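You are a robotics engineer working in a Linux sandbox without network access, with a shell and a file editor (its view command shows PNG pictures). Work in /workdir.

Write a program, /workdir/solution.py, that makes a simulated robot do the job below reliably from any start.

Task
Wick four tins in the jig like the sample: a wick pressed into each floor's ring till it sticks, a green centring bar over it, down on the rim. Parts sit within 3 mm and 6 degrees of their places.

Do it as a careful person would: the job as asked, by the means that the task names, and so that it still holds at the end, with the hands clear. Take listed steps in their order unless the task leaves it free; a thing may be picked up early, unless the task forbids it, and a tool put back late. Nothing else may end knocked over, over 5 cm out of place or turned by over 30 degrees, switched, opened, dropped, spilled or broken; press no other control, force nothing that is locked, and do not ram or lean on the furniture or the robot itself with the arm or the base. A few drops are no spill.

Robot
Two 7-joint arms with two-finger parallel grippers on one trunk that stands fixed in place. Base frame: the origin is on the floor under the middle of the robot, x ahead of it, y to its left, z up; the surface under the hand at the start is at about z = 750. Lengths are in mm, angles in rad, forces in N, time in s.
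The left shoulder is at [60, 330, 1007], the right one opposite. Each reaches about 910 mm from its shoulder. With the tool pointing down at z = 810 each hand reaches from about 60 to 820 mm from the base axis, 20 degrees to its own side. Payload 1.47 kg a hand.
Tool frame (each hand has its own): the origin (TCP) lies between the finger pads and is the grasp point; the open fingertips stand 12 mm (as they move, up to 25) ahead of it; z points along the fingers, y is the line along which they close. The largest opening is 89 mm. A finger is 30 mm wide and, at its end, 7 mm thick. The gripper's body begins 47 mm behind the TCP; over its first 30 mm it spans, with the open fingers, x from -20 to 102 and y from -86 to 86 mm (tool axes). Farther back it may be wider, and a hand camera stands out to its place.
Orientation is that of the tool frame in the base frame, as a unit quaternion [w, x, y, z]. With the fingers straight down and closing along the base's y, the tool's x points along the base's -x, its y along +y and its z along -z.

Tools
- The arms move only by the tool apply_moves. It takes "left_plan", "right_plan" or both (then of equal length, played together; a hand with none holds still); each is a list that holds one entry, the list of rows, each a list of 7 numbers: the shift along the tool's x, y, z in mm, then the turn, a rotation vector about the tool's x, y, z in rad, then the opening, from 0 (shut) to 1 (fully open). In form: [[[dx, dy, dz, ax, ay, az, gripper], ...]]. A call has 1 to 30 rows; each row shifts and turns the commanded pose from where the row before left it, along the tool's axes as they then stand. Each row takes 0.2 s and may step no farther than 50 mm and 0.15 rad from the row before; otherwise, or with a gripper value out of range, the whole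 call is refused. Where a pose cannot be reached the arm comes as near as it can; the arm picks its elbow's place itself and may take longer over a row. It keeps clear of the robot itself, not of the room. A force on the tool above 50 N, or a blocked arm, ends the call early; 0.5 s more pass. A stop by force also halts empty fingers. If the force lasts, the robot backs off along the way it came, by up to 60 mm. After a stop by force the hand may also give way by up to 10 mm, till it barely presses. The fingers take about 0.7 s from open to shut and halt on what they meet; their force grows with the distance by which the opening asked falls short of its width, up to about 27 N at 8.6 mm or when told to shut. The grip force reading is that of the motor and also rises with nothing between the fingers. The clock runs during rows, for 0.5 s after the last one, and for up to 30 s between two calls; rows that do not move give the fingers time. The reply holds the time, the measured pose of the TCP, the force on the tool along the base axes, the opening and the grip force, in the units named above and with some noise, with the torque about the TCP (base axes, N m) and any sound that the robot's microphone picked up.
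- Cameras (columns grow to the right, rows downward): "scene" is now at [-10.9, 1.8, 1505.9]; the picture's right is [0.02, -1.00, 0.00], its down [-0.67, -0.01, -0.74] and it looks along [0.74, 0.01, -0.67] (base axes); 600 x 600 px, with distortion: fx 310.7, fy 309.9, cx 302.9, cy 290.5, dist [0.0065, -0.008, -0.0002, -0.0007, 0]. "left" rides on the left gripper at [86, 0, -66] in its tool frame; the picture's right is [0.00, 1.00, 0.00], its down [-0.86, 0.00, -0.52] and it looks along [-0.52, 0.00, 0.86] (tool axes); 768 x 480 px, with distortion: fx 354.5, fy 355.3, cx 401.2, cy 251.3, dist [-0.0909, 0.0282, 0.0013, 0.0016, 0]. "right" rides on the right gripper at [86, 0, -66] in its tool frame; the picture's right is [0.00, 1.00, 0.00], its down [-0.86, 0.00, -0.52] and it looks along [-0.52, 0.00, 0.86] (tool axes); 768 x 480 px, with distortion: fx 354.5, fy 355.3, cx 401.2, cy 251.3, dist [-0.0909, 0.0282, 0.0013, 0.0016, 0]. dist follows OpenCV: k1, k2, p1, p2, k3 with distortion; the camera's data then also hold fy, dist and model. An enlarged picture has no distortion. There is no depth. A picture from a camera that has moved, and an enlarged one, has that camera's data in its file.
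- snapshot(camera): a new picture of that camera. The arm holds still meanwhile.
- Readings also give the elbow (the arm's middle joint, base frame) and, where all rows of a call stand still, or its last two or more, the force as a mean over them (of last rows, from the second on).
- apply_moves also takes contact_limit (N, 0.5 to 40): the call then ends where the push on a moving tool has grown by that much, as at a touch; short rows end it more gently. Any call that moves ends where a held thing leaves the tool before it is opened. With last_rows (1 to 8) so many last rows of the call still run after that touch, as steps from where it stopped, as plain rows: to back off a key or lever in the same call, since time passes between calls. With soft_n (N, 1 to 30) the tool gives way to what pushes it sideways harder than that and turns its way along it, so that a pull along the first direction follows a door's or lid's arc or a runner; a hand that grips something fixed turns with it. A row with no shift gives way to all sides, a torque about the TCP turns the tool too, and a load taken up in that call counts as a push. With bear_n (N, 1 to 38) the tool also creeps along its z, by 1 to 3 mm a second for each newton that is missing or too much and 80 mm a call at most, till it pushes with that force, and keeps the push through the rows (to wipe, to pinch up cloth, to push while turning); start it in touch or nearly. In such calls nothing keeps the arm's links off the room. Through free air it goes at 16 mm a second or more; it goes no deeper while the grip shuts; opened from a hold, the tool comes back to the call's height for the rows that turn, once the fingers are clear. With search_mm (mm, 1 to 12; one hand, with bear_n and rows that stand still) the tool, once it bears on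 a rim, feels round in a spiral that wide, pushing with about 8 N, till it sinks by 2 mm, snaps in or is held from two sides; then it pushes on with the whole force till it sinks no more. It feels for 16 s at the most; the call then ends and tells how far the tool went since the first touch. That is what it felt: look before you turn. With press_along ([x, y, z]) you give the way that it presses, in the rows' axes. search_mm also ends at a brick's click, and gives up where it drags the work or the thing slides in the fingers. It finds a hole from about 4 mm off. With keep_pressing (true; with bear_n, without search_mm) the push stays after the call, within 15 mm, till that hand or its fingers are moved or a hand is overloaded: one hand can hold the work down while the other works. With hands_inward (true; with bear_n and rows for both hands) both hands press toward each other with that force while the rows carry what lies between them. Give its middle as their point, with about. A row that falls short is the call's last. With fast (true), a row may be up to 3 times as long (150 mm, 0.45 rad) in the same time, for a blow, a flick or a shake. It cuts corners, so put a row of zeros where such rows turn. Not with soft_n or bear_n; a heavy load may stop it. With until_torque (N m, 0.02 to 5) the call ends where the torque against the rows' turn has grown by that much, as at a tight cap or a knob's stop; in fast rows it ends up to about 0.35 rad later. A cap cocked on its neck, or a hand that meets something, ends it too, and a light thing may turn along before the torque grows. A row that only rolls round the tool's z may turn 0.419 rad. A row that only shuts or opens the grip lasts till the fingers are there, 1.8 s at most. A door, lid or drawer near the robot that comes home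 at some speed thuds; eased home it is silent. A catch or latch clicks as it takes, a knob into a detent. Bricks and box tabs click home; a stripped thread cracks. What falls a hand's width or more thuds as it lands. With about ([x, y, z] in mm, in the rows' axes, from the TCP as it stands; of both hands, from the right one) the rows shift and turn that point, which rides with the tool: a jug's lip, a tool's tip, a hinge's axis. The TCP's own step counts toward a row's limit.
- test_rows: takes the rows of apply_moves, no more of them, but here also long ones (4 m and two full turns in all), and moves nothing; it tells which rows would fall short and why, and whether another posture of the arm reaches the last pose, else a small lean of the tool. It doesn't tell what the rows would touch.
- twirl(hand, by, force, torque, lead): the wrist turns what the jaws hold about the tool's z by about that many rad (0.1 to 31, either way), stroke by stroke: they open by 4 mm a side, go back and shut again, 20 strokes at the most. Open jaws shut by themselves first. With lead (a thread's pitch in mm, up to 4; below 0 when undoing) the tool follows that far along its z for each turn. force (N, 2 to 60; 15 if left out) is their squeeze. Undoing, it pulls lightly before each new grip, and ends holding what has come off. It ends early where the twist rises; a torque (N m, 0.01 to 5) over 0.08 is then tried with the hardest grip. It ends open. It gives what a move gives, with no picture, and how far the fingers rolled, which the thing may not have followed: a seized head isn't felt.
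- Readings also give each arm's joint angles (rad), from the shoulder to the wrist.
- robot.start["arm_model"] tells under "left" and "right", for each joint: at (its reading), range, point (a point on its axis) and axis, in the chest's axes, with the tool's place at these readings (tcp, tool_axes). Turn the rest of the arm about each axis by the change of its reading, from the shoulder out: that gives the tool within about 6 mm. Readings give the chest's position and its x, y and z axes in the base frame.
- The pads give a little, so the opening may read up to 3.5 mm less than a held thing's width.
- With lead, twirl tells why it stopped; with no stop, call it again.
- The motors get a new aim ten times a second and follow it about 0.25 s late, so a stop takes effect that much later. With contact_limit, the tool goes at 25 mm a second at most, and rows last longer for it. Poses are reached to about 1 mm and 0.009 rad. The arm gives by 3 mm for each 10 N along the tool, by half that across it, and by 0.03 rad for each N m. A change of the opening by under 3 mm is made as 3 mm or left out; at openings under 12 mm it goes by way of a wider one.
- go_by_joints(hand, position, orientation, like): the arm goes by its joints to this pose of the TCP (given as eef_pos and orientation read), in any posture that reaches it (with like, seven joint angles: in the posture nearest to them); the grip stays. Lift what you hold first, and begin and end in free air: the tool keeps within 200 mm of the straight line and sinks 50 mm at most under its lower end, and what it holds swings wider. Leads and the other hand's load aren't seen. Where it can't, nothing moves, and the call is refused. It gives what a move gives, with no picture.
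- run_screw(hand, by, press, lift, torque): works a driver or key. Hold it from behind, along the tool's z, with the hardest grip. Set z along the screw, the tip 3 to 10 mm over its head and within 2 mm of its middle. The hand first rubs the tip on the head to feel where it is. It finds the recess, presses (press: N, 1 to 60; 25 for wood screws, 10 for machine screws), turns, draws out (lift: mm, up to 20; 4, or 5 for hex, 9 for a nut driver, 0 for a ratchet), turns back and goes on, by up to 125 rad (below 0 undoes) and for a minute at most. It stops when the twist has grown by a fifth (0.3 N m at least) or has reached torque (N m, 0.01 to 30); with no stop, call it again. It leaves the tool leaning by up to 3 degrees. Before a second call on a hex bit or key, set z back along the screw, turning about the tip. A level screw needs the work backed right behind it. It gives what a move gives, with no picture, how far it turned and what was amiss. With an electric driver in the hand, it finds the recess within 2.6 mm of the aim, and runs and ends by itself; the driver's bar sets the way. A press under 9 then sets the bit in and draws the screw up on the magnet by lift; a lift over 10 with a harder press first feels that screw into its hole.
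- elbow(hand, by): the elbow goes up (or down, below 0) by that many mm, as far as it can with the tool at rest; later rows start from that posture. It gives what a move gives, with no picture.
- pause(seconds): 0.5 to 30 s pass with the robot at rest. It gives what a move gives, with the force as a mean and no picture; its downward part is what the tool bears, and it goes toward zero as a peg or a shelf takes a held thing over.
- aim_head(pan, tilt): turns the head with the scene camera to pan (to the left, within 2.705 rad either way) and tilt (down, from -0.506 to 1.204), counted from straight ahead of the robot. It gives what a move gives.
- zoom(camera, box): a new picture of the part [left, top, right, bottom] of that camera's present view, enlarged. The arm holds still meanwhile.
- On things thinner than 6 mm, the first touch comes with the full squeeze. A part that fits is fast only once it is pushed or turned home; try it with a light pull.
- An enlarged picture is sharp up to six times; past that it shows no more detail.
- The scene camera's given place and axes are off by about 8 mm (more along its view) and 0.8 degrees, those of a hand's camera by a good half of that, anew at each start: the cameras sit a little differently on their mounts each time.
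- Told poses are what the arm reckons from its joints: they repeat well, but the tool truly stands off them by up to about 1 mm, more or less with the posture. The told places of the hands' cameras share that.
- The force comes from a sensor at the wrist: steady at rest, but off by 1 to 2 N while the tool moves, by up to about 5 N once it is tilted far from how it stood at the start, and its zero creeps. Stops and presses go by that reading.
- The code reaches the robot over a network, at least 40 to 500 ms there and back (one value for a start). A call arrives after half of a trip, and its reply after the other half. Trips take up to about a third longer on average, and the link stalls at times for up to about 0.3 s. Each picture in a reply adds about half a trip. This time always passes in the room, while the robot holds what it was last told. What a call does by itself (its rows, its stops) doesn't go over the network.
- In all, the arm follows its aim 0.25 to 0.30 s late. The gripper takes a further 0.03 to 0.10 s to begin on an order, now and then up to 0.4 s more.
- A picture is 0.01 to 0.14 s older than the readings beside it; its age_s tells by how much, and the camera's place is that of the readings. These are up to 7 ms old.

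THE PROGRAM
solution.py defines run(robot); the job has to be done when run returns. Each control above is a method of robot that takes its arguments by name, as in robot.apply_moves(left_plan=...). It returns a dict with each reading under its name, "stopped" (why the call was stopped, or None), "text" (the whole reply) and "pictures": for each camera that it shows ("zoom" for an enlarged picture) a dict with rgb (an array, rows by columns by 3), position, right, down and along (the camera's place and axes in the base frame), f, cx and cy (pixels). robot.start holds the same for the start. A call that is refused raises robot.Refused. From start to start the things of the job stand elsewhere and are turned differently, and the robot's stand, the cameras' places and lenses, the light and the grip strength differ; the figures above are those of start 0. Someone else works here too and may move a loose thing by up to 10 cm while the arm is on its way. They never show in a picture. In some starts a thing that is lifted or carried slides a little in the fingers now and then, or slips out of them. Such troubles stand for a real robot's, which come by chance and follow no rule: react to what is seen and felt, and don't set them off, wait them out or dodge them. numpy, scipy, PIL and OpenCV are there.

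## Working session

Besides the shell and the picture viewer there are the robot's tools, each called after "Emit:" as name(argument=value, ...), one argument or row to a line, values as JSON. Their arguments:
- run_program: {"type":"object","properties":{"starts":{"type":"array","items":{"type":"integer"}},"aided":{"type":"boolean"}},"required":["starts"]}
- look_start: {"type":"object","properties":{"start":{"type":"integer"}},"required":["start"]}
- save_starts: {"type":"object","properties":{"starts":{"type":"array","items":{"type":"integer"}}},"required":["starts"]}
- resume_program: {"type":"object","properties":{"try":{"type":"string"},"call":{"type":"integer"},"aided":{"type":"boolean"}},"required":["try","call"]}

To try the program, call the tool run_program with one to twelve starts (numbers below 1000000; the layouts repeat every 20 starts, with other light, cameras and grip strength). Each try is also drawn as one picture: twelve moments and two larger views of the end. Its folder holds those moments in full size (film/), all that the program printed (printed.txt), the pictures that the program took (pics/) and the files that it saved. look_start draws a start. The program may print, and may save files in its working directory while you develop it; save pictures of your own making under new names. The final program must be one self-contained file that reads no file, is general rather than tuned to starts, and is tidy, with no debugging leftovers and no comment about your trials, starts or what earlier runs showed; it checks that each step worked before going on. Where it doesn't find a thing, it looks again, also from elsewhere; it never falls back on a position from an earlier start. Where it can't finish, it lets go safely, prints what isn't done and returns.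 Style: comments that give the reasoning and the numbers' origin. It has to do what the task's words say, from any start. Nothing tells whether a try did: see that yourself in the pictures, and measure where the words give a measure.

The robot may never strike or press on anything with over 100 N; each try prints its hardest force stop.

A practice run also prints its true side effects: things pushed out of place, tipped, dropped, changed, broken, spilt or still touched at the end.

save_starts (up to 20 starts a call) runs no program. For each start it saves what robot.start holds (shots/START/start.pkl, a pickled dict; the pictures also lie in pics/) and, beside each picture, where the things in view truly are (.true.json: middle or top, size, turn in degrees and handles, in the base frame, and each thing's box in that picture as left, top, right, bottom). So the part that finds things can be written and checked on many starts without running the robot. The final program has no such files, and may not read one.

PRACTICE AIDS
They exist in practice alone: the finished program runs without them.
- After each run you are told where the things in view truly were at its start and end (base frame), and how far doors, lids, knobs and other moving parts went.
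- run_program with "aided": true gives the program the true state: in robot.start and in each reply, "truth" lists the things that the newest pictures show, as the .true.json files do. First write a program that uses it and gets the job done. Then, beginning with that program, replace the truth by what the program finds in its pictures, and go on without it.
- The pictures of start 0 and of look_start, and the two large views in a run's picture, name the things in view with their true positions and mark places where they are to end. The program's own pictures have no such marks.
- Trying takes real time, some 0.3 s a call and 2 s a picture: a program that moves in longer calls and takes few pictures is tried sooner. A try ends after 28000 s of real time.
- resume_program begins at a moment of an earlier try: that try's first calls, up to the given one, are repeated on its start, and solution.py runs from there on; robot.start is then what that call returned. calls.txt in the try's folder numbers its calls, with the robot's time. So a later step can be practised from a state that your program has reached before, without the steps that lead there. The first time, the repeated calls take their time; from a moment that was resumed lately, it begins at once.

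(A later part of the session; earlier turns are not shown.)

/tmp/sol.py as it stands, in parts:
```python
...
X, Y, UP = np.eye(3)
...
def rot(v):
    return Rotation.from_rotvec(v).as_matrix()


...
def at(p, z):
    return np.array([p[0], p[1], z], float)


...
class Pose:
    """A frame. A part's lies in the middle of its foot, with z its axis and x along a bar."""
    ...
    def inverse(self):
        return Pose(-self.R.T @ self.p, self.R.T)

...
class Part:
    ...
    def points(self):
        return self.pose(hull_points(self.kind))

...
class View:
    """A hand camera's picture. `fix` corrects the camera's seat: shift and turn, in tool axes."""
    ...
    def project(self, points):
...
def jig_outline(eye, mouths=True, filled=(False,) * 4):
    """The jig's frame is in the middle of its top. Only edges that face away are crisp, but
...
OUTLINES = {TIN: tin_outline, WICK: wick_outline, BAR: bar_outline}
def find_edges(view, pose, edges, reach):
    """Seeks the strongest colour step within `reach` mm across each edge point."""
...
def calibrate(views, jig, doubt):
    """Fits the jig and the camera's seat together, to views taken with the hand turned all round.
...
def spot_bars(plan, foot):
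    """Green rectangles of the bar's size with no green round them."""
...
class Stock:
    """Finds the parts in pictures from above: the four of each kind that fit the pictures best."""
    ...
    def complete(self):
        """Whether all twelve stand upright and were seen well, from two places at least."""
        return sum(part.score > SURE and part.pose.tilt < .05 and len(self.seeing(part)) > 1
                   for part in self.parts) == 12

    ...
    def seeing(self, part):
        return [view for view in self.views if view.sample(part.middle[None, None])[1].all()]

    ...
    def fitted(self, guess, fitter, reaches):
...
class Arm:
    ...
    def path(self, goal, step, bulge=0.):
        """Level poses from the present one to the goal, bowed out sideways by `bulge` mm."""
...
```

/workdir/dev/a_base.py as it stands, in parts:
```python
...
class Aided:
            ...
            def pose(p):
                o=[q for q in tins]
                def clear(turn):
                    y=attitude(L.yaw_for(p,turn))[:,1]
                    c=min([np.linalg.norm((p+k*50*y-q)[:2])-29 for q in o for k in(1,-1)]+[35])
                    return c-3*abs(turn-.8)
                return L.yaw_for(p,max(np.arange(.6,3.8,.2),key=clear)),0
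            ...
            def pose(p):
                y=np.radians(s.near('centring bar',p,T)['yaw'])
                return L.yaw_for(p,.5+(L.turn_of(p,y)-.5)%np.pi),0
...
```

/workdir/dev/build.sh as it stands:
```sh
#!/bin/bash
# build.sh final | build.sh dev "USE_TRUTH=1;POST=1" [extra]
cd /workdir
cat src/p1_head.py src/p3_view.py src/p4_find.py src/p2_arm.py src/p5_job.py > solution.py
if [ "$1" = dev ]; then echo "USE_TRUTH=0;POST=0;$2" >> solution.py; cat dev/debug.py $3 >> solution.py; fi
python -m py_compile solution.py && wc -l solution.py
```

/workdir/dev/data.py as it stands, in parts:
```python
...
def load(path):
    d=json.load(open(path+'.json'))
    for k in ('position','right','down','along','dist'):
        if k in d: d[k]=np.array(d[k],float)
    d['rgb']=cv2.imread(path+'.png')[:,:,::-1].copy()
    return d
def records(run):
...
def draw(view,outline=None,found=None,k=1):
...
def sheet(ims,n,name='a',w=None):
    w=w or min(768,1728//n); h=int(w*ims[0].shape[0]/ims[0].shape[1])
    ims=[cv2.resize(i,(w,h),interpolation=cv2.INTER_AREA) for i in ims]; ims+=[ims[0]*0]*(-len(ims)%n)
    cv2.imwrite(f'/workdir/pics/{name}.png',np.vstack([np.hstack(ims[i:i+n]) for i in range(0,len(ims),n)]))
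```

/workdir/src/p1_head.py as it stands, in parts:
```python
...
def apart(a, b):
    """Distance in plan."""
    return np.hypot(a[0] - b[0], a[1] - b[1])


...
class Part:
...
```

```bash
cd /workdir; cat > dev/chaos.sh <<'E'
#!/bin/bash
# what each drop led to
for r in "$@"; do echo "== $r"; grep -v "^    #" runs/$r/log.txt | awk '/^DROP/{print substr($0,1,150)} /^!! (set_|shift|take)/{ if ($0 !~ /chaos/) print substr($0,1,110)} /^shift/{print} /loose|^        \[/{ if ($0 !~ /^         \[/ && ($0 !~ /tilt 0\.[0-9] err \[ *-?[01]\.[0-9]* +-?[01]\.[0-9]* +-?[012]\.[0-9]*\] truetilt 0\]/) && $0 ~ /err/) print "     " substr($0,9,120)}' | uniq | head -${N:-40}; done
E
chmod +x dev/chaos.sh; N=14 dev/chaos.sh 065_start11; N=60 dev/chaos.sh 065_start12 065_start16
```

```text
== 065_start11
DROP [tin [406.3 367.7 749.2] tilt 0.1 err [ 1.4  0.7 -0.8] truetilt 0] from jig [-168.  168.  -22.]
DROP [tin [455.3 278.9 790.6] tilt 0.3 err [ 1.4  0.8 -1.4] truetilt 0] from jig [-118.8   79.3   19.4]
     [tin [453.8 287.5 755. ] tilt 16.7 err [-0.2  1.8 -5.9] truetilt 27] 0.61
!! shift tin: the tin is not between the fingers x=[-0.57 -0.18 -0.04] sup=0.21
     [tin [453.8 288.3 754.7] tilt 16.5 err [-0.2  2.5 -6.2] truetilt 27] 0.60
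!! shift tin: the tin is not where it was x=[-0.78 -1.42 -0.05] sup=0.29
     [tin [453.3 288.3 754.5] tilt 16.0 err [-0.5  2.6 -6.3] truetilt 27] 0.61
!! shift tin: the tin is not where it was x=[-0.2  -1.29 -0.05] sup=0.24
     [tin [454.  288.4 754.7] tilt 16.7 err [-0.2  2.5 -6.2] truetilt 27] 0.64
!! shift tin: the tin is not where it was x=[-0.56 -1.64 -0.05] sup=0.25
     [tin [453.4 288.  754.6] tilt 16.1 err [-0.4  2.3 -6.3] truetilt 27] 0.61
!! shift tin: the tin is not where it was x=[-0.18 -1.02 -0.06] sup=0.24
     [tin [453.5 288.3 754.4] tilt 16.4 err [-0.4  2.5 -6.4] truetilt 27] 0.63
!! shift tin: the tin is not where it was x=[-0.18 -1.36 -0.04] sup=0.26
== 065_start12
DROP [tin [406.8 381.6 748.1] tilt 0.2 err [-0.2  0.6 -1.9] truetilt 0] from jig [-159.   191.4  -22. ]
!! set_tin: the tin is not between the fingers x=[ 0.09  0.14 -0.  ] sup=0.00
DROP [tin [625.7 262.  789.4] tilt 0.3 err [-2.3  1.  -1.6] truetilt 0] from jig [59.9 72.  19.3]
DROP [tin [630.3 266.5 770.1] tilt 0.4 err [ 0.4  0.3 -1.9] truetilt 0] from jig [64.4 76.5  0. ]
shift tin (0.3s): 
DROP [tin [599.9 215.  790.3] tilt 0.1 err [ 0.9  1.  -1.7] truetilt 0] from jig [34.3 24.9 20.2]
DROP [tin [608.4 210.4 790.1] tilt 0.0 err [ 0.4  0.4 -1.9] truetilt 0] from jig [42.9 20.4 20. ]
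shift tin (0.3s): 
DROP [tin [586.  288.7 790.4] tilt 0.3 err [ 0.   0.6 -1.6] truetilt 0] from jig [20.3 98.5 20.3]
     [tin [585.4 297.9 756.2] tilt 23.1 err [ 0.3  2.2 -7.5] truetilt 33] 0.61
!! shift tin: the tin is not between the fingers x=[1.7  0.85 0.  ] sup=0.26
     [tin [585.2 298.  755.9] tilt 23.3 err [-0.   2.3 -7.8] truetilt 33] 0.57
!! shift tin: the tin is not between the fingers x=[ 1.76  0.19 -0.01] sup=0.29
     [tin [585.8 297.9 756.1] tilt 23.2 err [ 0.5  2.2 -7.6] truetilt 33] 0.58
!! shift tin: the tin is not between the fingers x=[ 2.05  0.64 -0.01] sup=0.28
     [tin [585.5 297.7 756.2] tilt 23.3 err [ 0.2  2.  -7.5] truetilt 33] 0.58
shift tin (0.3s): 
DROP [tin [608.3 162.9 789.5] tilt 0.4 err [ 0.4  0.7 -1.5] truetilt 0] from jig [ 42.9 -27.1  19.4]
shift tin (0.3s): 
DROP [tin [582.6 307.1 790. ] tilt 0.9 err [ 0.9  1.  -2. ] truetilt 0] from jig [ 16.9 117.1  19.9]
     [tin [574.2 304.1 754.9] tilt 18.9 err [ 0.6  1.9 -7.2] truetilt 28] 0.62
shift tin (0.3s): 
!! set_wick: the wick meets something in its tin x=[-0.01 -0.74  0.09 -0.05] sup=0.30
!! set_bar: the left arm stopped in row 9 (left hand): the held thing left the tool x=[-0.05 -0.03  0.  ] sup=
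== 065_start16
     [tin [448.7 591.3 750. ] tilt 0.0 err [-0.3  1.3  0. ] truetilt 0] 0.96
     [tin [469.1 455.4 750. ] tilt 0.0 err [-0.9  0.4  0. ] truetilt 0] 0.83
     [tin [566.9 400.7 750. ] tilt 0.0 err [-0.1 -0.3  0. ] truetilt 0] 0.82
     [tin [415.6 320.5 750. ] tilt 0.0 err [-0.4  0.5  0. ] truetilt 0] 0.77
     [wick [587.1 -78.5 758. ] tilt 0.0 err [-1.9 -0.5  0. ] truetilt 0] 0.62
     [wick [584.3  -2.6 758. ] tilt 0.0 err [-0.7 -0.6  0. ] truetilt 0] 0.62
     [wick [582.2  35.2 758. ] tilt 0.0 err [-0.8 -0.8  0. ] truetilt 0] 0.54
     [wick [586.1 -40.6 758. ] tilt 0.0 err [-0.9 -0.6  0. ] truetilt 0] 0.52
     [bar [476.4 -52.1 750. ] tilt 0.0 err [-2.6  0.9  0. ] truetilt 0] 0.75
     [bar [497.7  32.6 750. ] tilt 0.0 err [-2.3  0.6  0. ] truetilt 0] 0.69
     [bar [417.4 199.3 759. ] tilt 90.0 err [0.4 0.3 1. ] truetilt 0] 0.66
     [bar [395.6  61.8 750. ] tilt 0.0 err [-1.4  0.8  0. ] truetilt 0] 0.58
DROP [bar [398.2 205.1 777.8] tilt 55.1 err [-0.5 -1.4  1.4] truetilt 35] from jig [-165.6  -34.6    5.8]
     [tin [469.3 455.8 750. ] tilt 0.0 err [-0.7  0.8  0. ] truetilt 0] 0.96
     [tin [448.8 591.8 750. ] tilt 0.0 err [-0.2  1.8  0. ] truetilt 0] 0.94
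     [tin [415.6 321.1 750. ] tilt 0.0 err [-0.4  1.1  0. ] truetilt 0] 0.92
     [tin [567.1 400.7 750. ] tilt 0.0 err [ 0.1 -0.3  0. ] truetilt 0] 0.84
     [wick [583.4  -3.1 758. ] tilt 0.0 err [-1.6 -1.1  0. ] truetilt 0] 0.85
     [wick [585.2 -40.9 758. ] tilt 0.0 err [-1.8 -0.9  0. ] truetilt 0] 0.83
     [wick [581.8  35.1 758. ] tilt 0.0 err [-1.2 -0.9  0. ] truetilt 0] 0.81
     [wick [586.6 -78.8 758. ] tilt 0.0 err [-2.4 -0.8  0. ] truetilt 0] 0.74
     [bar [476.7 -52.5 750. ] tilt 0.0 err [-2.3  0.5  0. ] truetilt 0] 0.91
     [bar [395.3  61.8 750. ] tilt 0.0 err [-1.7  0.8  0. ] truetilt 0] 0.85
     [bar [498.   32.6 750. ] tilt 0.0 err [-2.   0.6  0. ] truetilt 0] 0.78
     [bar [401.2 195.7 750. ] tilt 0.0 err [-0.8  0.7  0. ] truetilt 0] 0.70
DROP [tin [416.1 320.  792.1] tilt 0.0 err [ 0.1 -1.   0.1] truetilt 0] from jig [-148.    80.1   20.1]
     [tin [418.4 320.8 750. ] tilt 0.0 err [-0.6  0.8  0. ] truetilt 0] 0.93
     [tin [469.4 455.8 750. ] tilt 0.0 err [-0.6  0.8  0. ] truetilt 0] 0.90
     [tin [448.9 591.9 750. ] tilt 0.0 err [-0.1  1.9  0. ] truetilt 0] 0.89
     [tin [567.2 400.8 750. ] tilt 0.0 err [ 0.2 -0.2  0. ] truetilt 0] 0.82
     [wick [585.4 -40.9 758. ] tilt 0.0 err [-1.6 -0.9  0. ] truetilt 0] 0.81
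     [wick [581.9  35.2 758. ] tilt 0.0 err [-1.1 -0.8  0. ] truetilt 0] 0.79
     [wick [583.5  -2.7 758. ] tilt 0.0 err [-1.5 -0.7  0. ] truetilt 0] 0.78
     [wick [586.8 -78.9 758. ] tilt 0.0 err [-2.2 -0.9  0. ] truetilt 0] 0.67
     [bar [476.6 -52.6 750. ] tilt 0.0 err [-2.4  0.4  0. ] truetilt 0] 0.93
     [bar [395.2  61.9 750. ] tilt 0.0 err [-1.8  0.9  0. ] truetilt 0] 0.87
     [bar [498.   32.6 750. ] tilt 0.0 err [-2.   0.6  0. ] truetilt 0] 0.79
     [bar [401.  195.7 750. ] tilt 0.0 err [-1.   0.7  0. ] truetilt 0] 0.73
DROP [tin [566.9 400.6 770.2] tilt 0.1 err [-0.  -1.4  0.2] truetilt 0] from jig [  3.1 161.6  -1.8]
     [tin [448.8 591.7 750. ] tilt 0.0 err [-0.2  1.7  0. ] truetilt 0] 0.96
     [tin [469.2 455.8 750. ] tilt 0.0 err [-0.8  0.8  0. ] truetilt 0] 0.95
     [tin [570.9 396.1 750. ] tilt 0.0 err [-0.1  0.1  0. ] truetilt 0] 0.83
     [wick [581.8  35.1 758. ] tilt 0.0 err [-1.2 -0.9  0. ] truetilt 0] 0.84
     [wick [583.6  -2.9 758. ] tilt 0.0 err [-1.4 -0.9  0. ] truetilt 0] 0.81
     [wick [585.4 -40.8 758. ] tilt 0.0 err [-1.6 -0.8  0. ] truetilt 0] 0.81
     [wick [587.  -78.7 758. ] tilt 0.0 err [-2.  -0.7  0. ] truetilt 0] 0.73
     [bar [476.7 -52.5 750. ] tilt 0.0 err [-2.3  0.5  0. ] truetilt 0] 0.92
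     [bar [395.1  61.8 750. ] tilt 0.0 err [-1.9  0.8  0. ] truetilt 0] 0.85
     [bar [497.9  32.5 750. ] tilt 0.0 err [-2.1  0.5  0. ] truetilt 0] 0.79
     [bar [400.8 195.8 750. ] tilt 0.0 err [-1.2  0.8  0. ] truetilt 0] 0.70
DROP [tin [610.6 192.8 791.7] tilt 0.4 err [-0.3 -0.3  0.7] truetilt 0] from jig [ 46.9 -47.1  19.7]
     [tin [448.8 591.6 750. ] tilt 0.0 err [-0.2  1.6  0. ] truetilt 0] 0.94
     [tin [469.1 455.7 750. ] tilt 0.0 err [-0.9  0.7  0. ] truetilt 0] 0.92
     [wick [585.7 -40.6 758. ] tilt 0.0 err [-1.3 -0.6  0. ] truetilt 0] 0.84
     [wick [581.9  35.3 758. ] tilt 0.0 err [-1.1 -0.7  0. ] truetilt 0] 0.80
     [wick [583.9  -2.6 758. ] tilt 0.0 err [-1.1 -0.6  0. ] truetilt 0] 0.79
     [wick [587.2 -78.7 758. ] tilt 0.0 err [-1.8 -0.7  0. ] truetilt 0] 0.69
     [bar [476.6 -52.3 750. ] tilt 0.0 err [-2.4  0.7  0. ] truetilt 0] 0.90
     [bar [394.7  61.7 750. ] tilt 0.0 err [-2.3  0.7  0. ] truetilt 0] 0.85
     [bar [497.9  32.8 750. ] tilt 0.0 err [-2.1  0.8  0. ] truetilt 0] 0.79
```

```bash
cd /workdir; cat dev/data.py dev/t27.py; grep -v "^    #" runs/065_start16/log.txt | head -8 | cut -c1-220; grep -h "^find_and" runs/0[56]*/log.txt | cut -c1-200
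```

```text
import json,glob,sys,numpy as np,cv2
from scipy.spatial.transform import Rotation
def load(path):
    d=json.load(open(path+'.json'))
    for k in ('position','right','down','along','dist'):
        if k in d: d[k]=np.array(d[k],float)
    d['rgb']=cv2.imread(path+'.png')[:,:,::-1].copy()
    return d
def records(run):
    fs=sorted([f[:-4] for f in glob.glob(f'/workdir/runs/{run}/pics/*.png') if not f.split('/')[-1].startswith('000') and 'scene' not in f],key=lambda f:int(f.split('/')[-1].split('_')[0]))
    ms=[json.loads(l) for l in open(f'/workdir/runs/{run}/meta.jsonl')]
    it=iter(fs)
    for m in ms:
        w,x,y,z=m['q']; m['R']=Rotation.from_quat([x,y,z,w]).as_matrix(); m['p']=np.array(m['p'])
        for f in it:
            if np.linalg.norm(np.array(json.load(open(f+'.json'))['position'])-m['p']-m['R']@[86,0,-66])<12: m['file']=f; break
    return [m for m in ms if 'file' in m]
def near(m,name,p):
    l=[t for t in m['truth'] if t['name']==name]
    return min(l,key=lambda t:np.hypot(t['centre'][0]-p[0],t['centre'][1]-p[1])) if l else None
def draw(view,outline=None,found=None,k=1):
    im=np.ascontiguousarray(view.rgb[:,:,::-1]).copy()
    if k!=1: im=cv2.resize(im,None,fx=k,fy=k,interpolation=cv2.INTER_CUBIC)
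    cs,_=cv2.findContours(cv2.resize(1-view.clear,None,fx=k,fy=k,interpolation=0),cv2.RETR_LIST,cv2.CHAIN_APPROX_NONE); cv2.drawContours(im,cs,-1,(255,128,0),1)
    if outline is not None:
        for u in view.project(outline[0]): cv2.circle(im,tuple(np.clip((u+.5)*k-.5,-1e4,1e4).round().astype(int)),1,(0,255,0),-1)
    if found is not None:
        for u,w in zip(found[0],found[2]):
            if w>.2: cv2.circle(im,tuple(((u+.5)*k-.5).round().astype(int)),1,(255,0,255),-1)
    return im
def sheet(ims,n,name='a',w=None):
    w=w or min(768,1728//n); h=int(w*ims[0].shape[0]/ims[0].shape[1])
    ims=[cv2.resize(i,(w,h),interpolation=cv2.INTER_AREA) for i in ims]; ims+=[ims[0]*0]*(-len(ims)%n)
    cv2.imwrite(f'/workdir/pics/{name}.png',np.vstack([np.hstack(ims[i:i+n]) for i in range(0,len(ims),n)]))
import sys; sys.path[:0]=['/tmp','/workdir/dev']
from sol import *
from data import *
for run in sys.argv[1:]:
    ms=records(run); groups=[]
    for m in ms:
        if m['tag']=='scan' and m['jig'] and m['side']=='left':
            if groups and m['n']-groups[-1][-1]['n']<8: groups[-1].append(m)
            else: groups.append([m])
    s=run
    for g in (groups[0],groups[-1]):
        g=g[:10]; m=g[0]; jig=Pose(m['jig'][:3],rot(m['jig'][3]*UP))
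        views=[View(load(a['file']),Pose(a['p'],a['R']),a['opening'],np.array(a['fix'])) for a in g]
        st=Stock(views,jig)
        for v in views: v.rims=[]
        sc=[st.fitted(Part(TIN,Pose(at(c,st.table+POCKET_FLOOR))),fit_flat,(5.,3.,2.)).score for c in jig(pocket_centres())]
        s+=f" {np.round(sc,2)} {st.complete()}"
    print(s)
scan (0.1s): 
find_and_calibrate (2.2s): [564.2 239.2 772. ] yaw -0.006 fix [-3.8 -4.   6.8] [ 0.1  3.4 -4.7] right [-1.7 -2.6  7.7] [-1.7 -5.5  9.5] sup=0.86
scan (0.3s): 
follow_jig (0.2s): True [563.7 239.7 772. ] yaw -0.003 x=[-0.51  0.52  0.  ] sup=0.68
scan (0.2s): 
scan (0.1s): 
take_stock (38.8s): 
  loose [tin [448.7 591.3 750. ] tilt 0.0 err [-0.3  1.3  0. ] truetilt 0] 0.96
find_and_calibrate (2.0s): [663.  170.5 770.7] yaw 0.003 fix [-8.8 -1.6  3.6] [ -5.3 -11.1   5. ] right [3.  3.5 5.5] [5.2 3.6 6.1] sup=0.92
find_and_calibrate (2.0s): [545.9 176.3 770.4] yaw 0.167 fix [-1.4 -0.7  2.9] [-2.6 -0.1 -8.5] right [-5.3 -1.   1.1] [ 1.4 -2.1 -5.9] sup=0.88
find_and_calibrate (2.1s): [663.  170.5 771.3] yaw 0.003 fix [-9.  -1.5  2.8] [-5.1 -9.8  4.6] right [3.5 3.7 5.1] [5.8 1.  6.9] sup=0.92
find_and_calibrate (1.8s): [515.1 139.  770.1] yaw 0.006 fix [-1.7 -7.7 -3.5] [  2.6   2.3 -12.7] right [ 5.6 -5.4 -1.3] [-9.8 -1.5  0.1] sup=0.87
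find_and_calibrate (2.7s): [662.9 170.5 770.8] yaw 0.002 fix [-9.  -1.6  3.2] [-5.6 -9.7  5.6] right [3.6 3.5 5.9] [ 4.8 -0.6  6. ] sup=0.92
find_and_calibrate (2.4s): [465.6  40.  771.2] yaw 0.006 fix [-4.8 -1.5  4.8] [ -3.5  -1.3 -11.7] right [ 0.5 -1.7  3.6] [-1.6  2.2 -8.3] sup=0.84
find_and_calibrate (2.5s): [464.8 240.8 769.5] yaw -0.002 fix [2.3 0.9 1.8] [ 3.5  2.5 -0.1] right [-4.8  1.1  6.6] [-3.1  4.1  5.6] sup=0.93
find_and_calibrate (2.6s): [665.6 240.7 770.1] yaw 0.005 fix [-4.5  0.8  0.4] [ -4.3  -0.4 -15.1] right [-8.9 -1.3  9.6] [ 8.1 -4.9 -8.1] sup=0.87
find_and_calibrate (2.3s): [465.4  39.9 770.5] yaw -0.003 fix [-4.8 -0.9  5.7] [-5.1 -1.5 -3. ] right [ 0.6 -1.2  4.1] [-0.7  2.2 -2.4] sup=0.84
find_and_calibrate (2.4s): [545.8 176.3 770.8] yaw 0.164 fix [-0.9  0.   2.7] [-0.5 -3.5 -4.3] right [-5.5 -0.5  0. ] [ 0.7 -0.1 -1. ] sup=0.89
find_and_calibrate (2.1s): [513.5 103.1 770.2] yaw -0.017 fix [ 4.4  0.9 -0.4] [-2.6  7.1  2.7] right [-0.7 -3.4  1.5] [ -1.3 -13.    2.9] sup=0.89
find_and_calibrate (2.2s): [515.6 141.5 770. ] yaw -0.001 fix [-0.9 -1.9  2.3] [ 7.3 -1.1 -1.9] right [-0.6 -0.5 11.9] [-4.9 -0.1  5.5] sup=0.85
find_and_calibrate (2.2s): [548.3 215.9 769.6] yaw 0.189 fix [-1.2 -4.9 -0.3] [ 6.2  2.7 -2.8] right [  4.3   3.4 -10.4] [-3.1 -4.2  0.9] sup=0.85
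find_and_calibrate (2.2s): [515.7 139.6 770.5] yaw -0.001 fix [-3.  -1.1  0.2] [ 8.6 -0.7 -4.4] right [ 1.   2.2 -0.7] [ 1.5  5.2 -2.5] sup=0.89
find_and_calibrate (2.1s): [574.6 199.6 771.2] yaw 0.182 fix [ 0.  -1.2  3.5] [-1.4  2.2 -5.3] right [ 2.   2.7 -2.6] [3.2 9.  4.2] sup=0.89
find_and_calibrate (2.1s): [565.8 190.  770.1] yaw -0.003 fix [-2.7  0.5  1.9] [-0.6 -0.2  0. ] right [ 8.4  4.  -1.7] [ 6.5 -2.5  1.4] sup=0.87
find_and_calibrate (2.2s): [564.2 239.2 772. ] yaw -0.006 fix [-3.8 -4.   6.8] [ 0.1  3.4 -4.7] right [-1.7 -2.6  7.7] [-1.7 -5.5  9.5] sup=0.86
```

```bash
cd /workdir; dev/build.sh final >/dev/null; cp solution.py /tmp/sol.py; cat > dev/t28.py <<'E'
"""t28 RUN GROUP: stock on 10, 16, 20 views"""
import sys; sys.path[:0]=['/tmp','/workdir/dev']
from sol import *
from data import *
np.set_printoptions(precision=1,suppress=True,linewidth=200)
NAMES = {'tin': 'candle tin', 'wick': 'tabbed wick', 'bar': 'centring bar'}
def groups_of(run):
    groups=[]
    for m in records(run):
        if m['tag']=='scan' and m['jig']:
            if groups and m['n']-groups[-1][-1]['n']<9 and len(groups[-1])<20 and not (len(groups[-1])==10 and m['t']-groups[-1][-1]['t']>1e9): groups[-1].append(m)
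            else: groups.append([m])
    return groups
def views_of(g): return [View(load(a['file']),Pose(a['p'],a['R']),a['opening'],np.array(a['fix'])) for a in g]
def show(st,g):
    truth=[t for m in g for t in m['truth']]
    for p in st.parts:
        t=min((t for t in truth if t['name']==NAMES[p.kind.name]),key=lambda t:np.linalg.norm(t['centre']-p.middle))
        print(f"  {p.kind.name:4} {p.pose.p} tilt {np.degrees(p.pose.tilt):5.1f}/{t['tilt']} err {p.middle-t['centre']} score {p.score:.2f} seen {len(st.seeing(p))}")
if __name__=='__main__':
    g=groups_of(sys.argv[1])[int(sys.argv[2])]; m=g[-1]; jig=Pose(m['jig'][:3],rot(m['jig'][3]*UP)); views=views_of(g)
    for n in map(int,sys.argv[3:]):
        st=Stock(views[:n],jig); print(n,len(g),st.complete()); show(st,g)
E
python dev/t28.py 065_start16 0 10 16 20
```

```text
10 20 False
  tin  [469.  455.4 750. ] tilt   0.0/0 err [-1.   0.4  0. ] score 0.91 seen 4
  tin  [448.7 591.4 750. ] tilt   0.0/0 err [-0.3  1.4  0. ] score 0.90 seen 3
  tin  [415.2 320.7 750. ] tilt   0.0/0 err [-0.8  0.7  0. ] score 0.89 seen 4
  tin  [567.  400.4 750. ] tilt   0.0/0 err [-0.  -0.6  0. ] score 0.81 seen 5
  wick [583.6  -2.5 758. ] tilt   0.0/0 err [-1.4 -0.5  0. ] score 0.73 seen 5
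  wick [585.8 -40.6 757.7] tilt   0.5/0 err [-1.5 -0.6 -0.3] score 0.73 seen 4
  wick [587.1 -78.6 758. ] tilt   0.0/0 err [-1.9 -0.6  0. ] score 0.70 seen 4
  wick [582.   35.2 758. ] tilt   0.0/0 err [-1.  -0.8  0. ] score 0.69 seen 4
  bar  [476.4 -52.2 750. ] tilt   0.0/0 err [-2.6  0.8  0. ] score 0.88 seen 5
  bar  [394.7  61.8 750. ] tilt   0.0/0 err [-2.3  0.8  0. ] score 0.83 seen 4
  bar  [497.7  32.8 750. ] tilt   0.0/0 err [-2.3  0.8  0. ] score 0.80 seen 4
  bar  [416.7 199.  762.5] tilt  93.8/0 err [-0.3  0.2  4. ] score 0.74 seen 3
16 20 True
  tin  [448.7 591.3 750. ] tilt   0.0/0 err [-0.3  1.3  0. ] score 0.96 seen 6
  tin  [469.1 455.4 750. ] tilt   0.0/0 err [-0.9  0.4  0. ] score 0.86 seen 7
  tin  [415.4 320.6 750. ] tilt   0.0/0 err [-0.6  0.6  0. ] score 0.83 seen 6
  tin  [566.9 400.7 750. ] tilt   0.0/0 err [-0.1 -0.3  0. ] score 0.82 seen 10
  wick [585.2 -40.6 758. ] tilt   0.0/0 err [-1.8 -0.6  0. ] score 0.74 seen 5
  wick [583.3  -2.6 758. ] tilt   0.0/0 err [-1.7 -0.6  0. ] score 0.73 seen 6
  wick [587.  -78.6 758. ] tilt   0.0/0 err [-2.  -0.6  0. ] score 0.73 seen 5
  wick [581.2  35.3 758. ] tilt   0.0/0 err [-1.8 -0.7  0. ] score 0.72 seen 6
  bar  [476.3 -52.2 750. ] tilt   0.0/0 err [-2.7  0.8  0. ] score 0.83 seen 6
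  bar  [497.6  32.8 750. ] tilt   0.0/0 err [-2.4  0.8  0. ] score 0.80 seen 6
  bar  [395.  62. 750.] tilt   0.0/0 err [-2.  1.  0.] score 0.76 seen 6
  bar  [408.5 196.8 750. ] tilt   0.0/0 err [-1.5  1.8  0. ] score 0.71 seen 5
20 20 False
  tin  [448.7 591.3 750. ] tilt   0.0/0 err [-0.3  1.3  0. ] score 0.96 seen 6
  tin  [469.1 455.4 750. ] tilt   0.0/0 err [-0.9  0.4  0. ] score 0.83 seen 8
  tin  [566.9 400.7 750. ] tilt   0.0/0 err [-0.1 -0.3  0. ] score 0.82 seen 10
  tin  [415.6 320.5 750. ] tilt   0.0/0 err [-0.4  0.5  0. ] score 0.77 seen 7
  wick [587.1 -78.5 758. ] tilt   0.0/0 err [-1.9 -0.5  0. ] score 0.62 seen 8
  wick [584.3  -2.6 758. ] tilt   0.0/0 err [-0.7 -0.6  0. ] score 0.62 seen 9
  wick [582.2  35.2 758. ] tilt   0.0/0 err [-0.8 -0.8  0. ] score 0.54 seen 9
  wick [586.1 -40.6 758. ] tilt   0.0/0 err [-0.9 -0.6  0. ] score 0.52 seen 8
  bar  [476.4 -52.1 750. ] tilt   0.0/0 err [-2.6  0.9  0. ] score 0.75 seen 8
  bar  [497.7  32.6 750. ] tilt   0.0/0 err [-2.3  0.6  0. ] score 0.69 seen 10
  bar  [417.4 199.3 759. ] tilt  90.0/0 err [0.4 0.3 1. ] score 0.66 seen 7
  bar  [395.6  61.8 750. ] tilt   0.0/0 err [-1.4  0.8  0. ] score 0.58 seen 9
```

```bash
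cd /workdir; cat > dev/t29.py <<'E'
"""t29 RUN…: calibration offline"""
import sys; sys.path[:0]=['/tmp','/workdir/dev']
from sol import *
from data import *
import sol
np.set_printoptions(precision=1,suppress=True,linewidth=200)
def calib_views(run,side='left'):
    ms=records(run); g=[m for m in ms if m['tag']=='find_and_calibrate' and m['side']==side][:6]
    later=next(m for m in ms if m['jig']); t=next(t for m in g for t in m['truth'] if t['name']=='wicking jig')
    return [View(load(a['file']),Pose(a['p'],a['R']),a['opening'],np.zeros(6)) for a in g], Pose(at(later['jig'],772.),rot(later['jig'][3]*UP)), t
if __name__=='__main__':
    views,jig,t=calib_views(sys.argv[1])
    jig,fix,sup=calibrate(views,jig,10.); print(jig.p,fix[:3],fix[3:]*1e3,sup)
    ims=[]
    for v,m in zip(views,range(6)):
        v.rgb=v.told['rgb']; e=jig_outline(jig.inverse()(v.origin)); f=find_edges(v,jig,e,1.5)
        gap=np.sum((v.project(jig(e.points))-f[0])*f[1],1); ok=f[2]>.3
        side=np.abs(e.points[:,:2]).max(1)>90; bore=e.points[:,2]<-1; mouth=~side&~bore
        print([f"{n} {np.median(gap[k&ok]):.2f}±{np.std(gap[k&ok]):.2f} ({(k&ok).sum()}/{k.sum()})" for n,k in (('side',side),('bore',bore),('mouth',mouth))])
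        ims.append(draw(v,None,f))
    sheet(ims,2)
E
python dev/t29.py 065_start12;  python dev/t29.py 065_start16
```

```text
[565.8 190.  770.1] [-2.7  0.5  1.9] [-0.6 -0.2  0. ] 0.8720123654032137
['side 0.45±0.22 (65/72)', 'bore -0.07±0.27 (142/178)', 'mouth 0.03±0.37 (87/152)']
['side 0.01±0.24 (71/96)', 'bore -0.07±0.39 (148/191)', 'mouth -0.03±0.25 (104/155)']
['side 0.15±0.30 (75/96)', 'bore -0.04±0.34 (156/190)', 'mouth 0.01±0.27 (120/163)']
['side 0.06±0.25 (75/96)', 'bore -0.06±0.35 (168/192)', 'mouth -0.00±0.37 (105/161)']
['side -0.07±0.17 (75/96)', 'bore -0.05±0.41 (136/192)', 'mouth 0.26±0.86 (119/181)']
['side 0.10±0.35 (74/96)', 'bore 0.02±0.36 (170/192)', 'mouth 0.03±0.44 (133/167)']
[564.2 239.2 772. ] [-3.8 -4.   6.8] [ 0.1  3.3 -4.7] 0.8659390002785763
['side 0.01±0.29 (65/72)', 'bore -0.05±0.29 (133/178)', 'mouth 0.01±0.62 (94/156)']
['side -0.04±0.22 (70/96)', 'bore 0.01±0.34 (144/190)', 'mouth 0.06±0.32 (111/158)']
['side 0.05±0.25 (72/96)', 'bore 0.06±0.29 (154/192)', 'mouth 0.08±0.23 (122/163)']
['side -0.20±0.27 (73/96)', 'bore 0.03±0.28 (162/192)', 'mouth 0.03±0.39 (110/158)']
['side -0.24±0.17 (76/96)', 'bore -0.04±0.33 (132/192)', 'mouth 1.43±0.65 (69/178)']
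['side -0.04±0.36 (73/96)', 'bore 0.07±0.27 (165/192)', 'mouth 0.09±0.51 (121/159)']
```

View /workdir/pics/a.png

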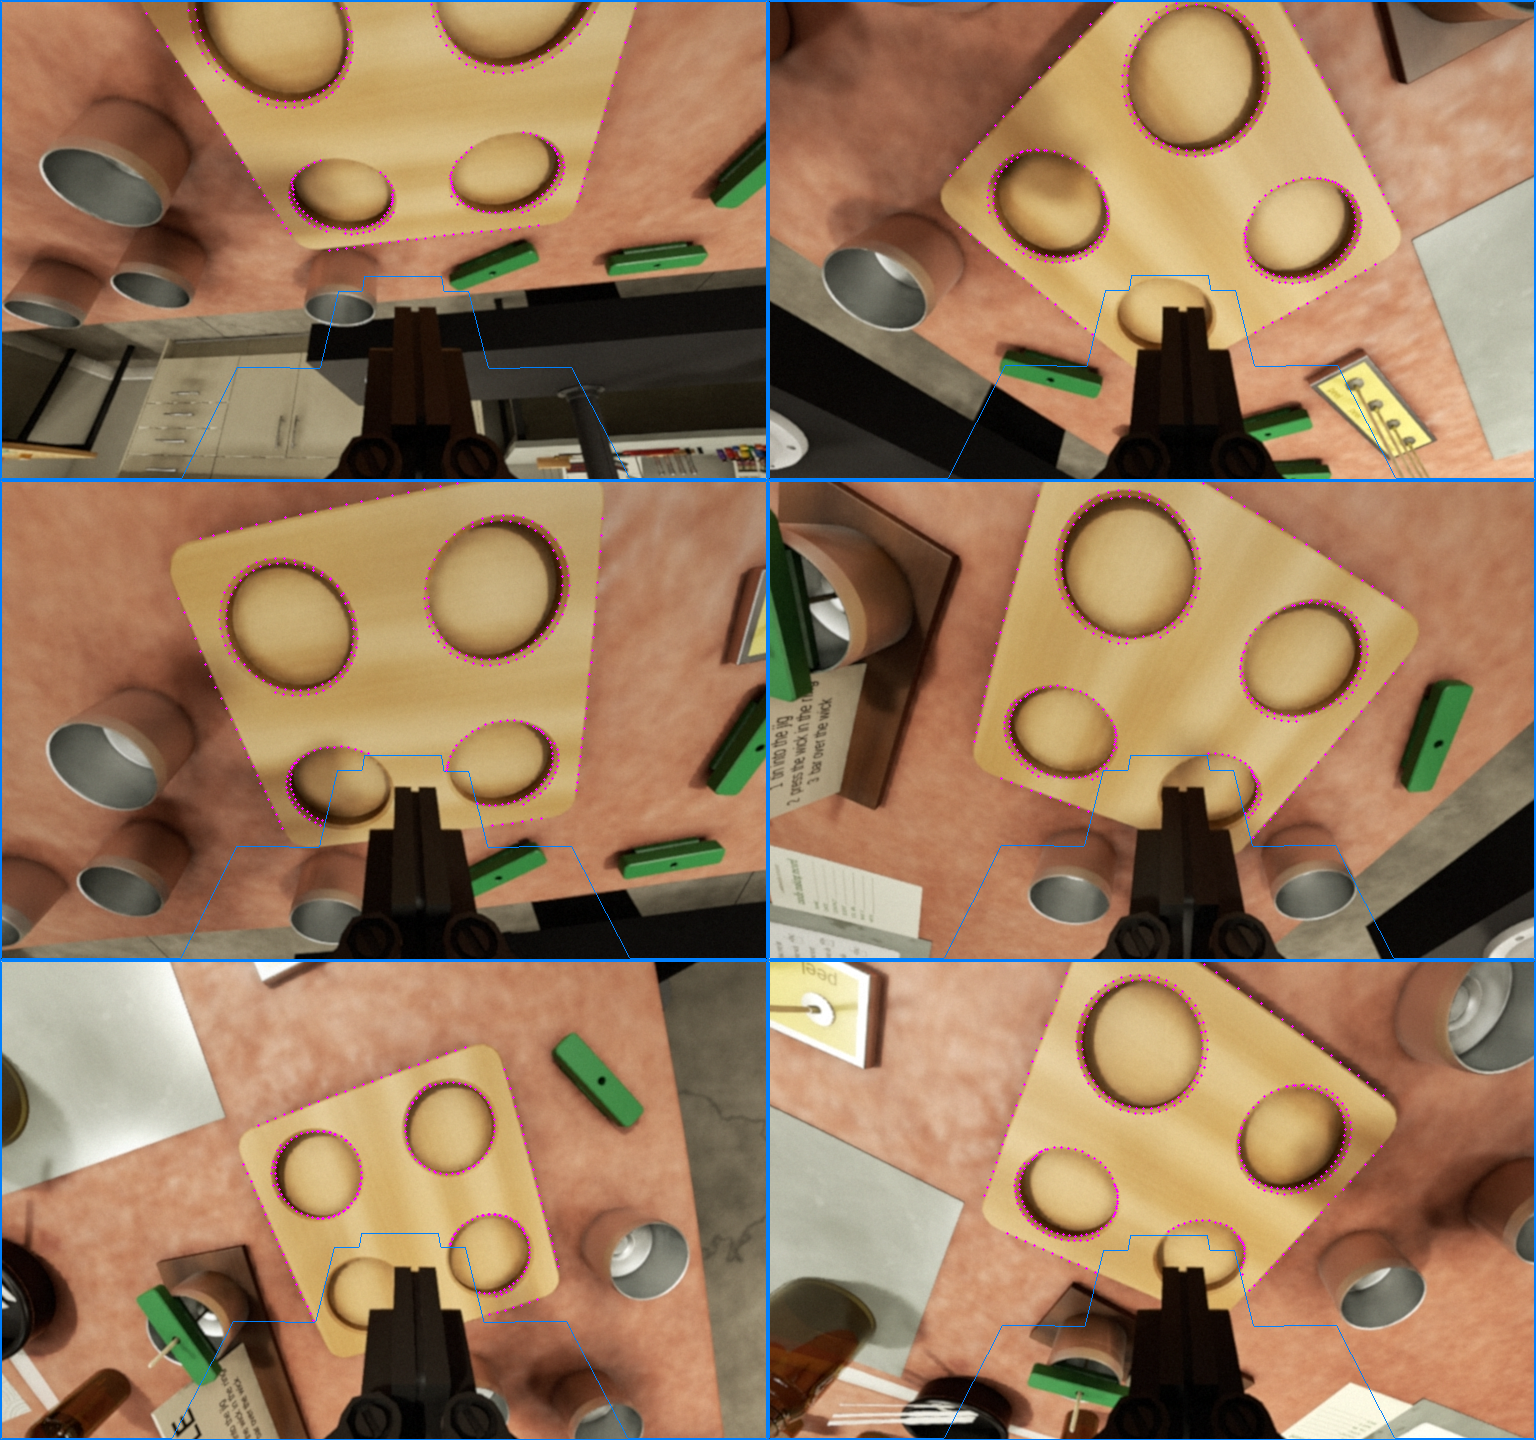

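```bash
cd /workdir; cat > dev/t30.py <<'E'
"""t30 RUN GROUP N kind x y: crops of the views with the found fit and the plain one"""
import sys; sys.path[:0]=['/tmp','/workdir/dev']
from t28 import *
def crops(views,parts,size=110,k=3):
    ims=[]
    for part in parts:
        for v in views:
            v.rgb=v.told['rgb']; e=OUTLINES[part.kind](part.pose.inverse()(v.origin)); f=find_edges(v,part.pose,e,2.)
            im=draw(v,(part.pose(e.points),),f,k); u=((v.project(parts[0].middle)-size/2)*k).astype(int)
            ims.append(cv2.warpAffine(im,np.float32([[1,0,-u[0]],[0,1,-u[1]]]),(size*k,size*k)))
    return ims
if __name__=='__main__':
    g=groups_of(sys.argv[1])[int(sys.argv[2])][:int(sys.argv[3])]; m=g[-1]; jig=Pose(m['jig'][:3],rot(m['jig'][3]*UP)); views=views_of(g)
    st=Stock(views,jig); p=np.array([float(sys.argv[5]),float(sys.argv[6]),760]); part=min((q for q in st.parts if q.kind.name==sys.argv[4]),key=lambda q:apart(q.pose.p,p))
    t=min((t for m in g for t in m['truth'] if t['name']==NAMES[sys.argv[4]]),key=lambda t:apart(t['centre'],p)); print(t)
    true=st.fitted(Part(part.kind,Pose(at(t['centre'],st.table),rot(np.radians(t['turn'])*UP))),fit_flat,(5.,3.,2.)); print(true.pose.p,true.score,part.pose.p,part.score)
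    print([(round(s,2),q.p,round(q.yaw,2)) for s,q in spot_bars(st.plan,st.table)])
    vs=st.seeing(true)[:5]; sheet(crops(vs,[part,true],130),len(vs),w=330)
E
python dev/t30.py 065_start16 0 10 bar 410 195
```

```text
{'name': 'centring bar', 'centre': [410.0, 195.0, 758.0], 'size': [76.0, 18.0, 16.0], 'yaw': 119.0, 'tilt': 0, 'foot_top_z': [750.0, 766.0]}Traceback (most recent call last):
  File "/workdir/dev/t30.py", line 16, in <module>
    true=st.fitted(Part(part.kind,Pose(at(t['centre'],st.table),rot(np.radians(t['turn'])*UP))),fit_flat,(5.,3.,2.)); print(true.pose.p,true.score,part.pose.p,part.score)
                                                                               ~^^^^^^^^
KeyError: 'turn'
```

View /workdir/pics/a.png

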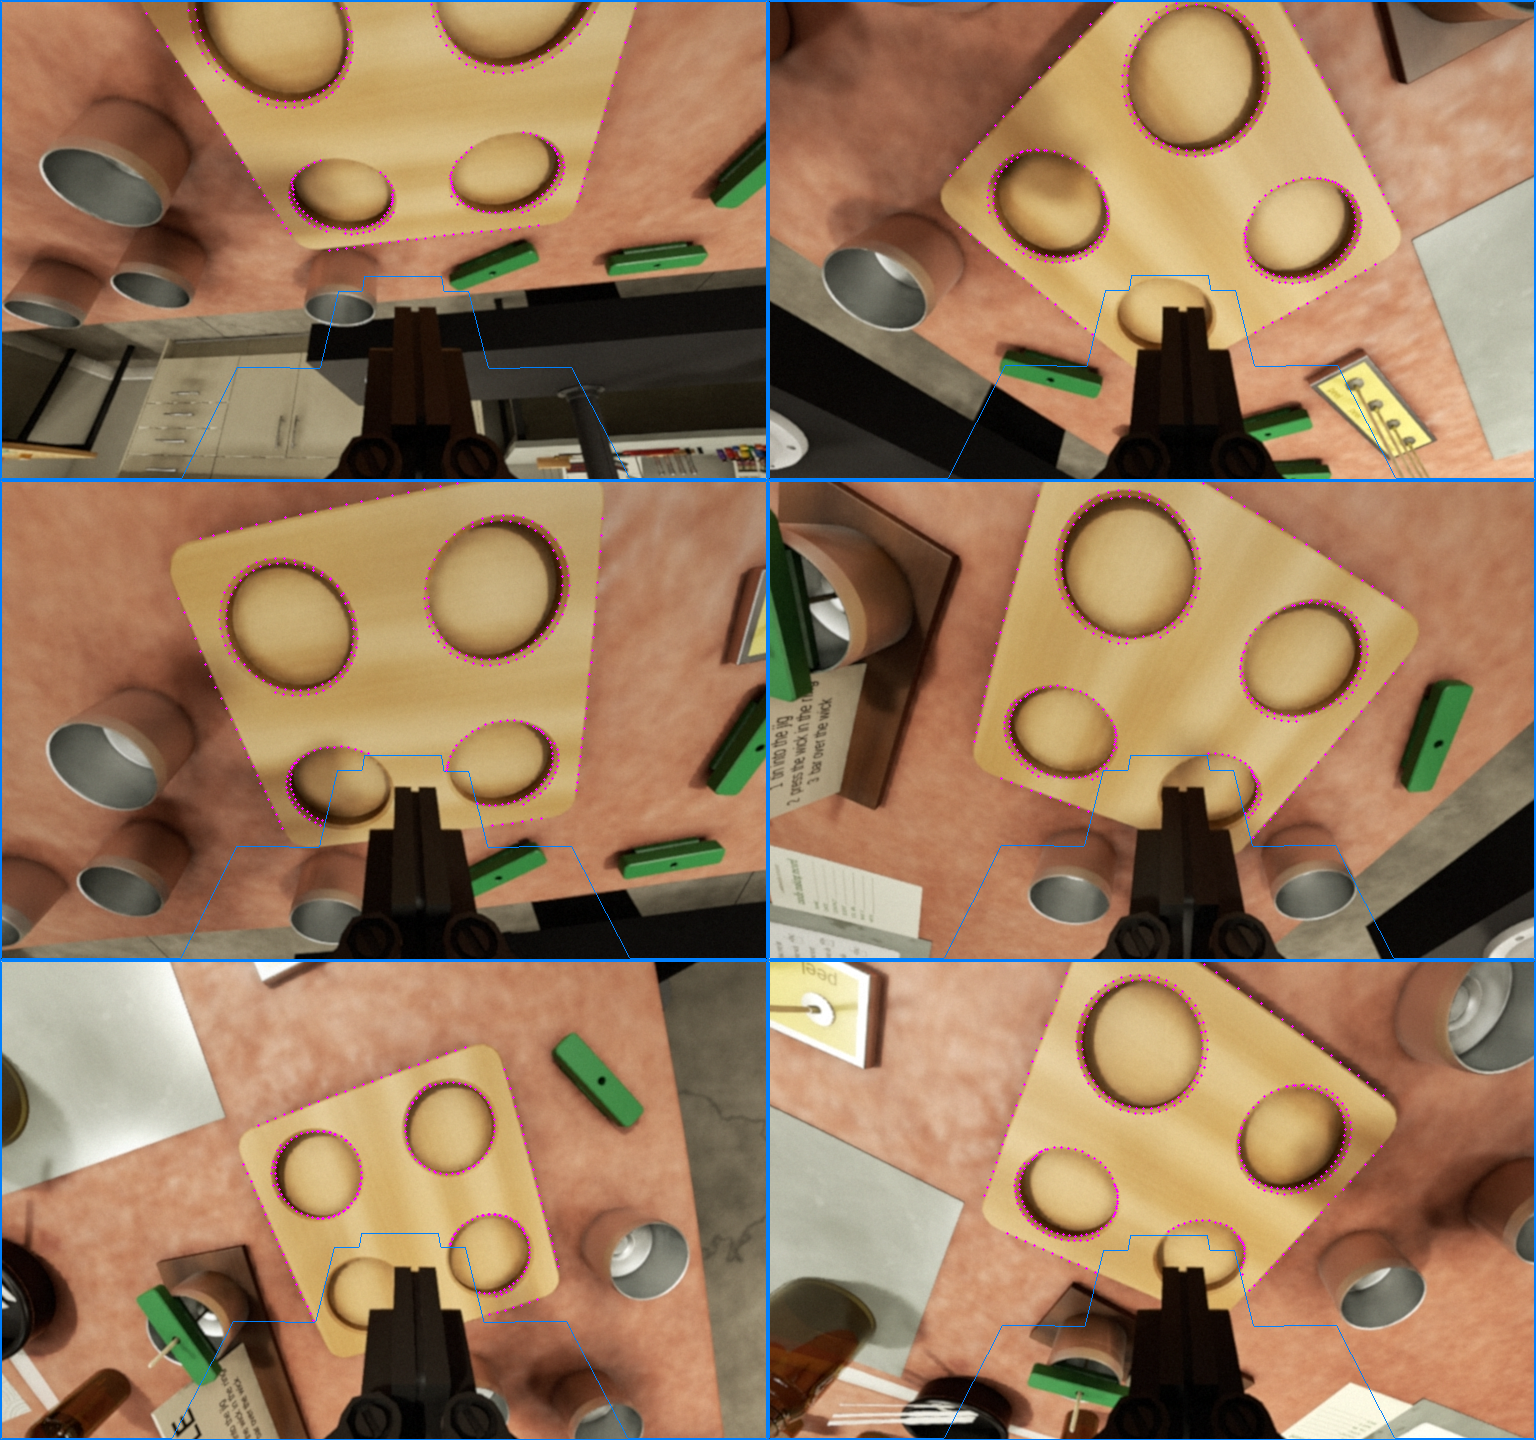

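```bash
cd /workdir; sed -i "s/t\['turn'\]/t['yaw']/" dev/t30.py; python dev/t30.py 065_start16 0 10 bar 410 195
```

```text
{'name': 'centring bar', 'centre': [410.0, 195.0, 758.0], 'size': [76.0, 18.0, 16.0], 'yaw': 119.0, 'tilt': 0, 'foot_top_z': [750.0, 766.0]}
[408.1 196.6 750. ] 0.6304672050092256 [416.7 199.  762.5] 0.7446054144427576
[(np.float64(0.88), array([408.2, 196.7, 750. ]), np.float64(2.09)), (np.float64(0.81), array([394.7,  61.7, 750. ]), np.float64(1.57)), (np.float64(0.81), array([498.2,  31.7, 750. ]), np.float64(2.88)), (np.float64(0.75), array([475.7, -52.3, 750. ]), np.float64(2.49)), (np.float64(0.52), array([420.2, 174.2, 750. ]), np.float64(2.09)), (np.float64(0.51), array([396.2, 219.2, 750. ]), np.float64(2.09)), (np.float64(0.5), array([394.7,  36.2, 750. ]), np.float64(1.57)), (np.float64(0.49), array([394.7,  87.2, 750. ]), np.float64(1.57)), (np.float64(0.46), array([474.2,  39.2, 750. ]), np.float64(2.88)), (np.float64(0.46), array([523.7,  25.7, 750. ]), np.float64(2.88)), (np.float64(0.43), array([496.7, -68.8, 750. ]), np.float64(2.49)), (np.float64(0.4), array([454.7, -35.8, 750. ]), np.float64(2.49))]
```

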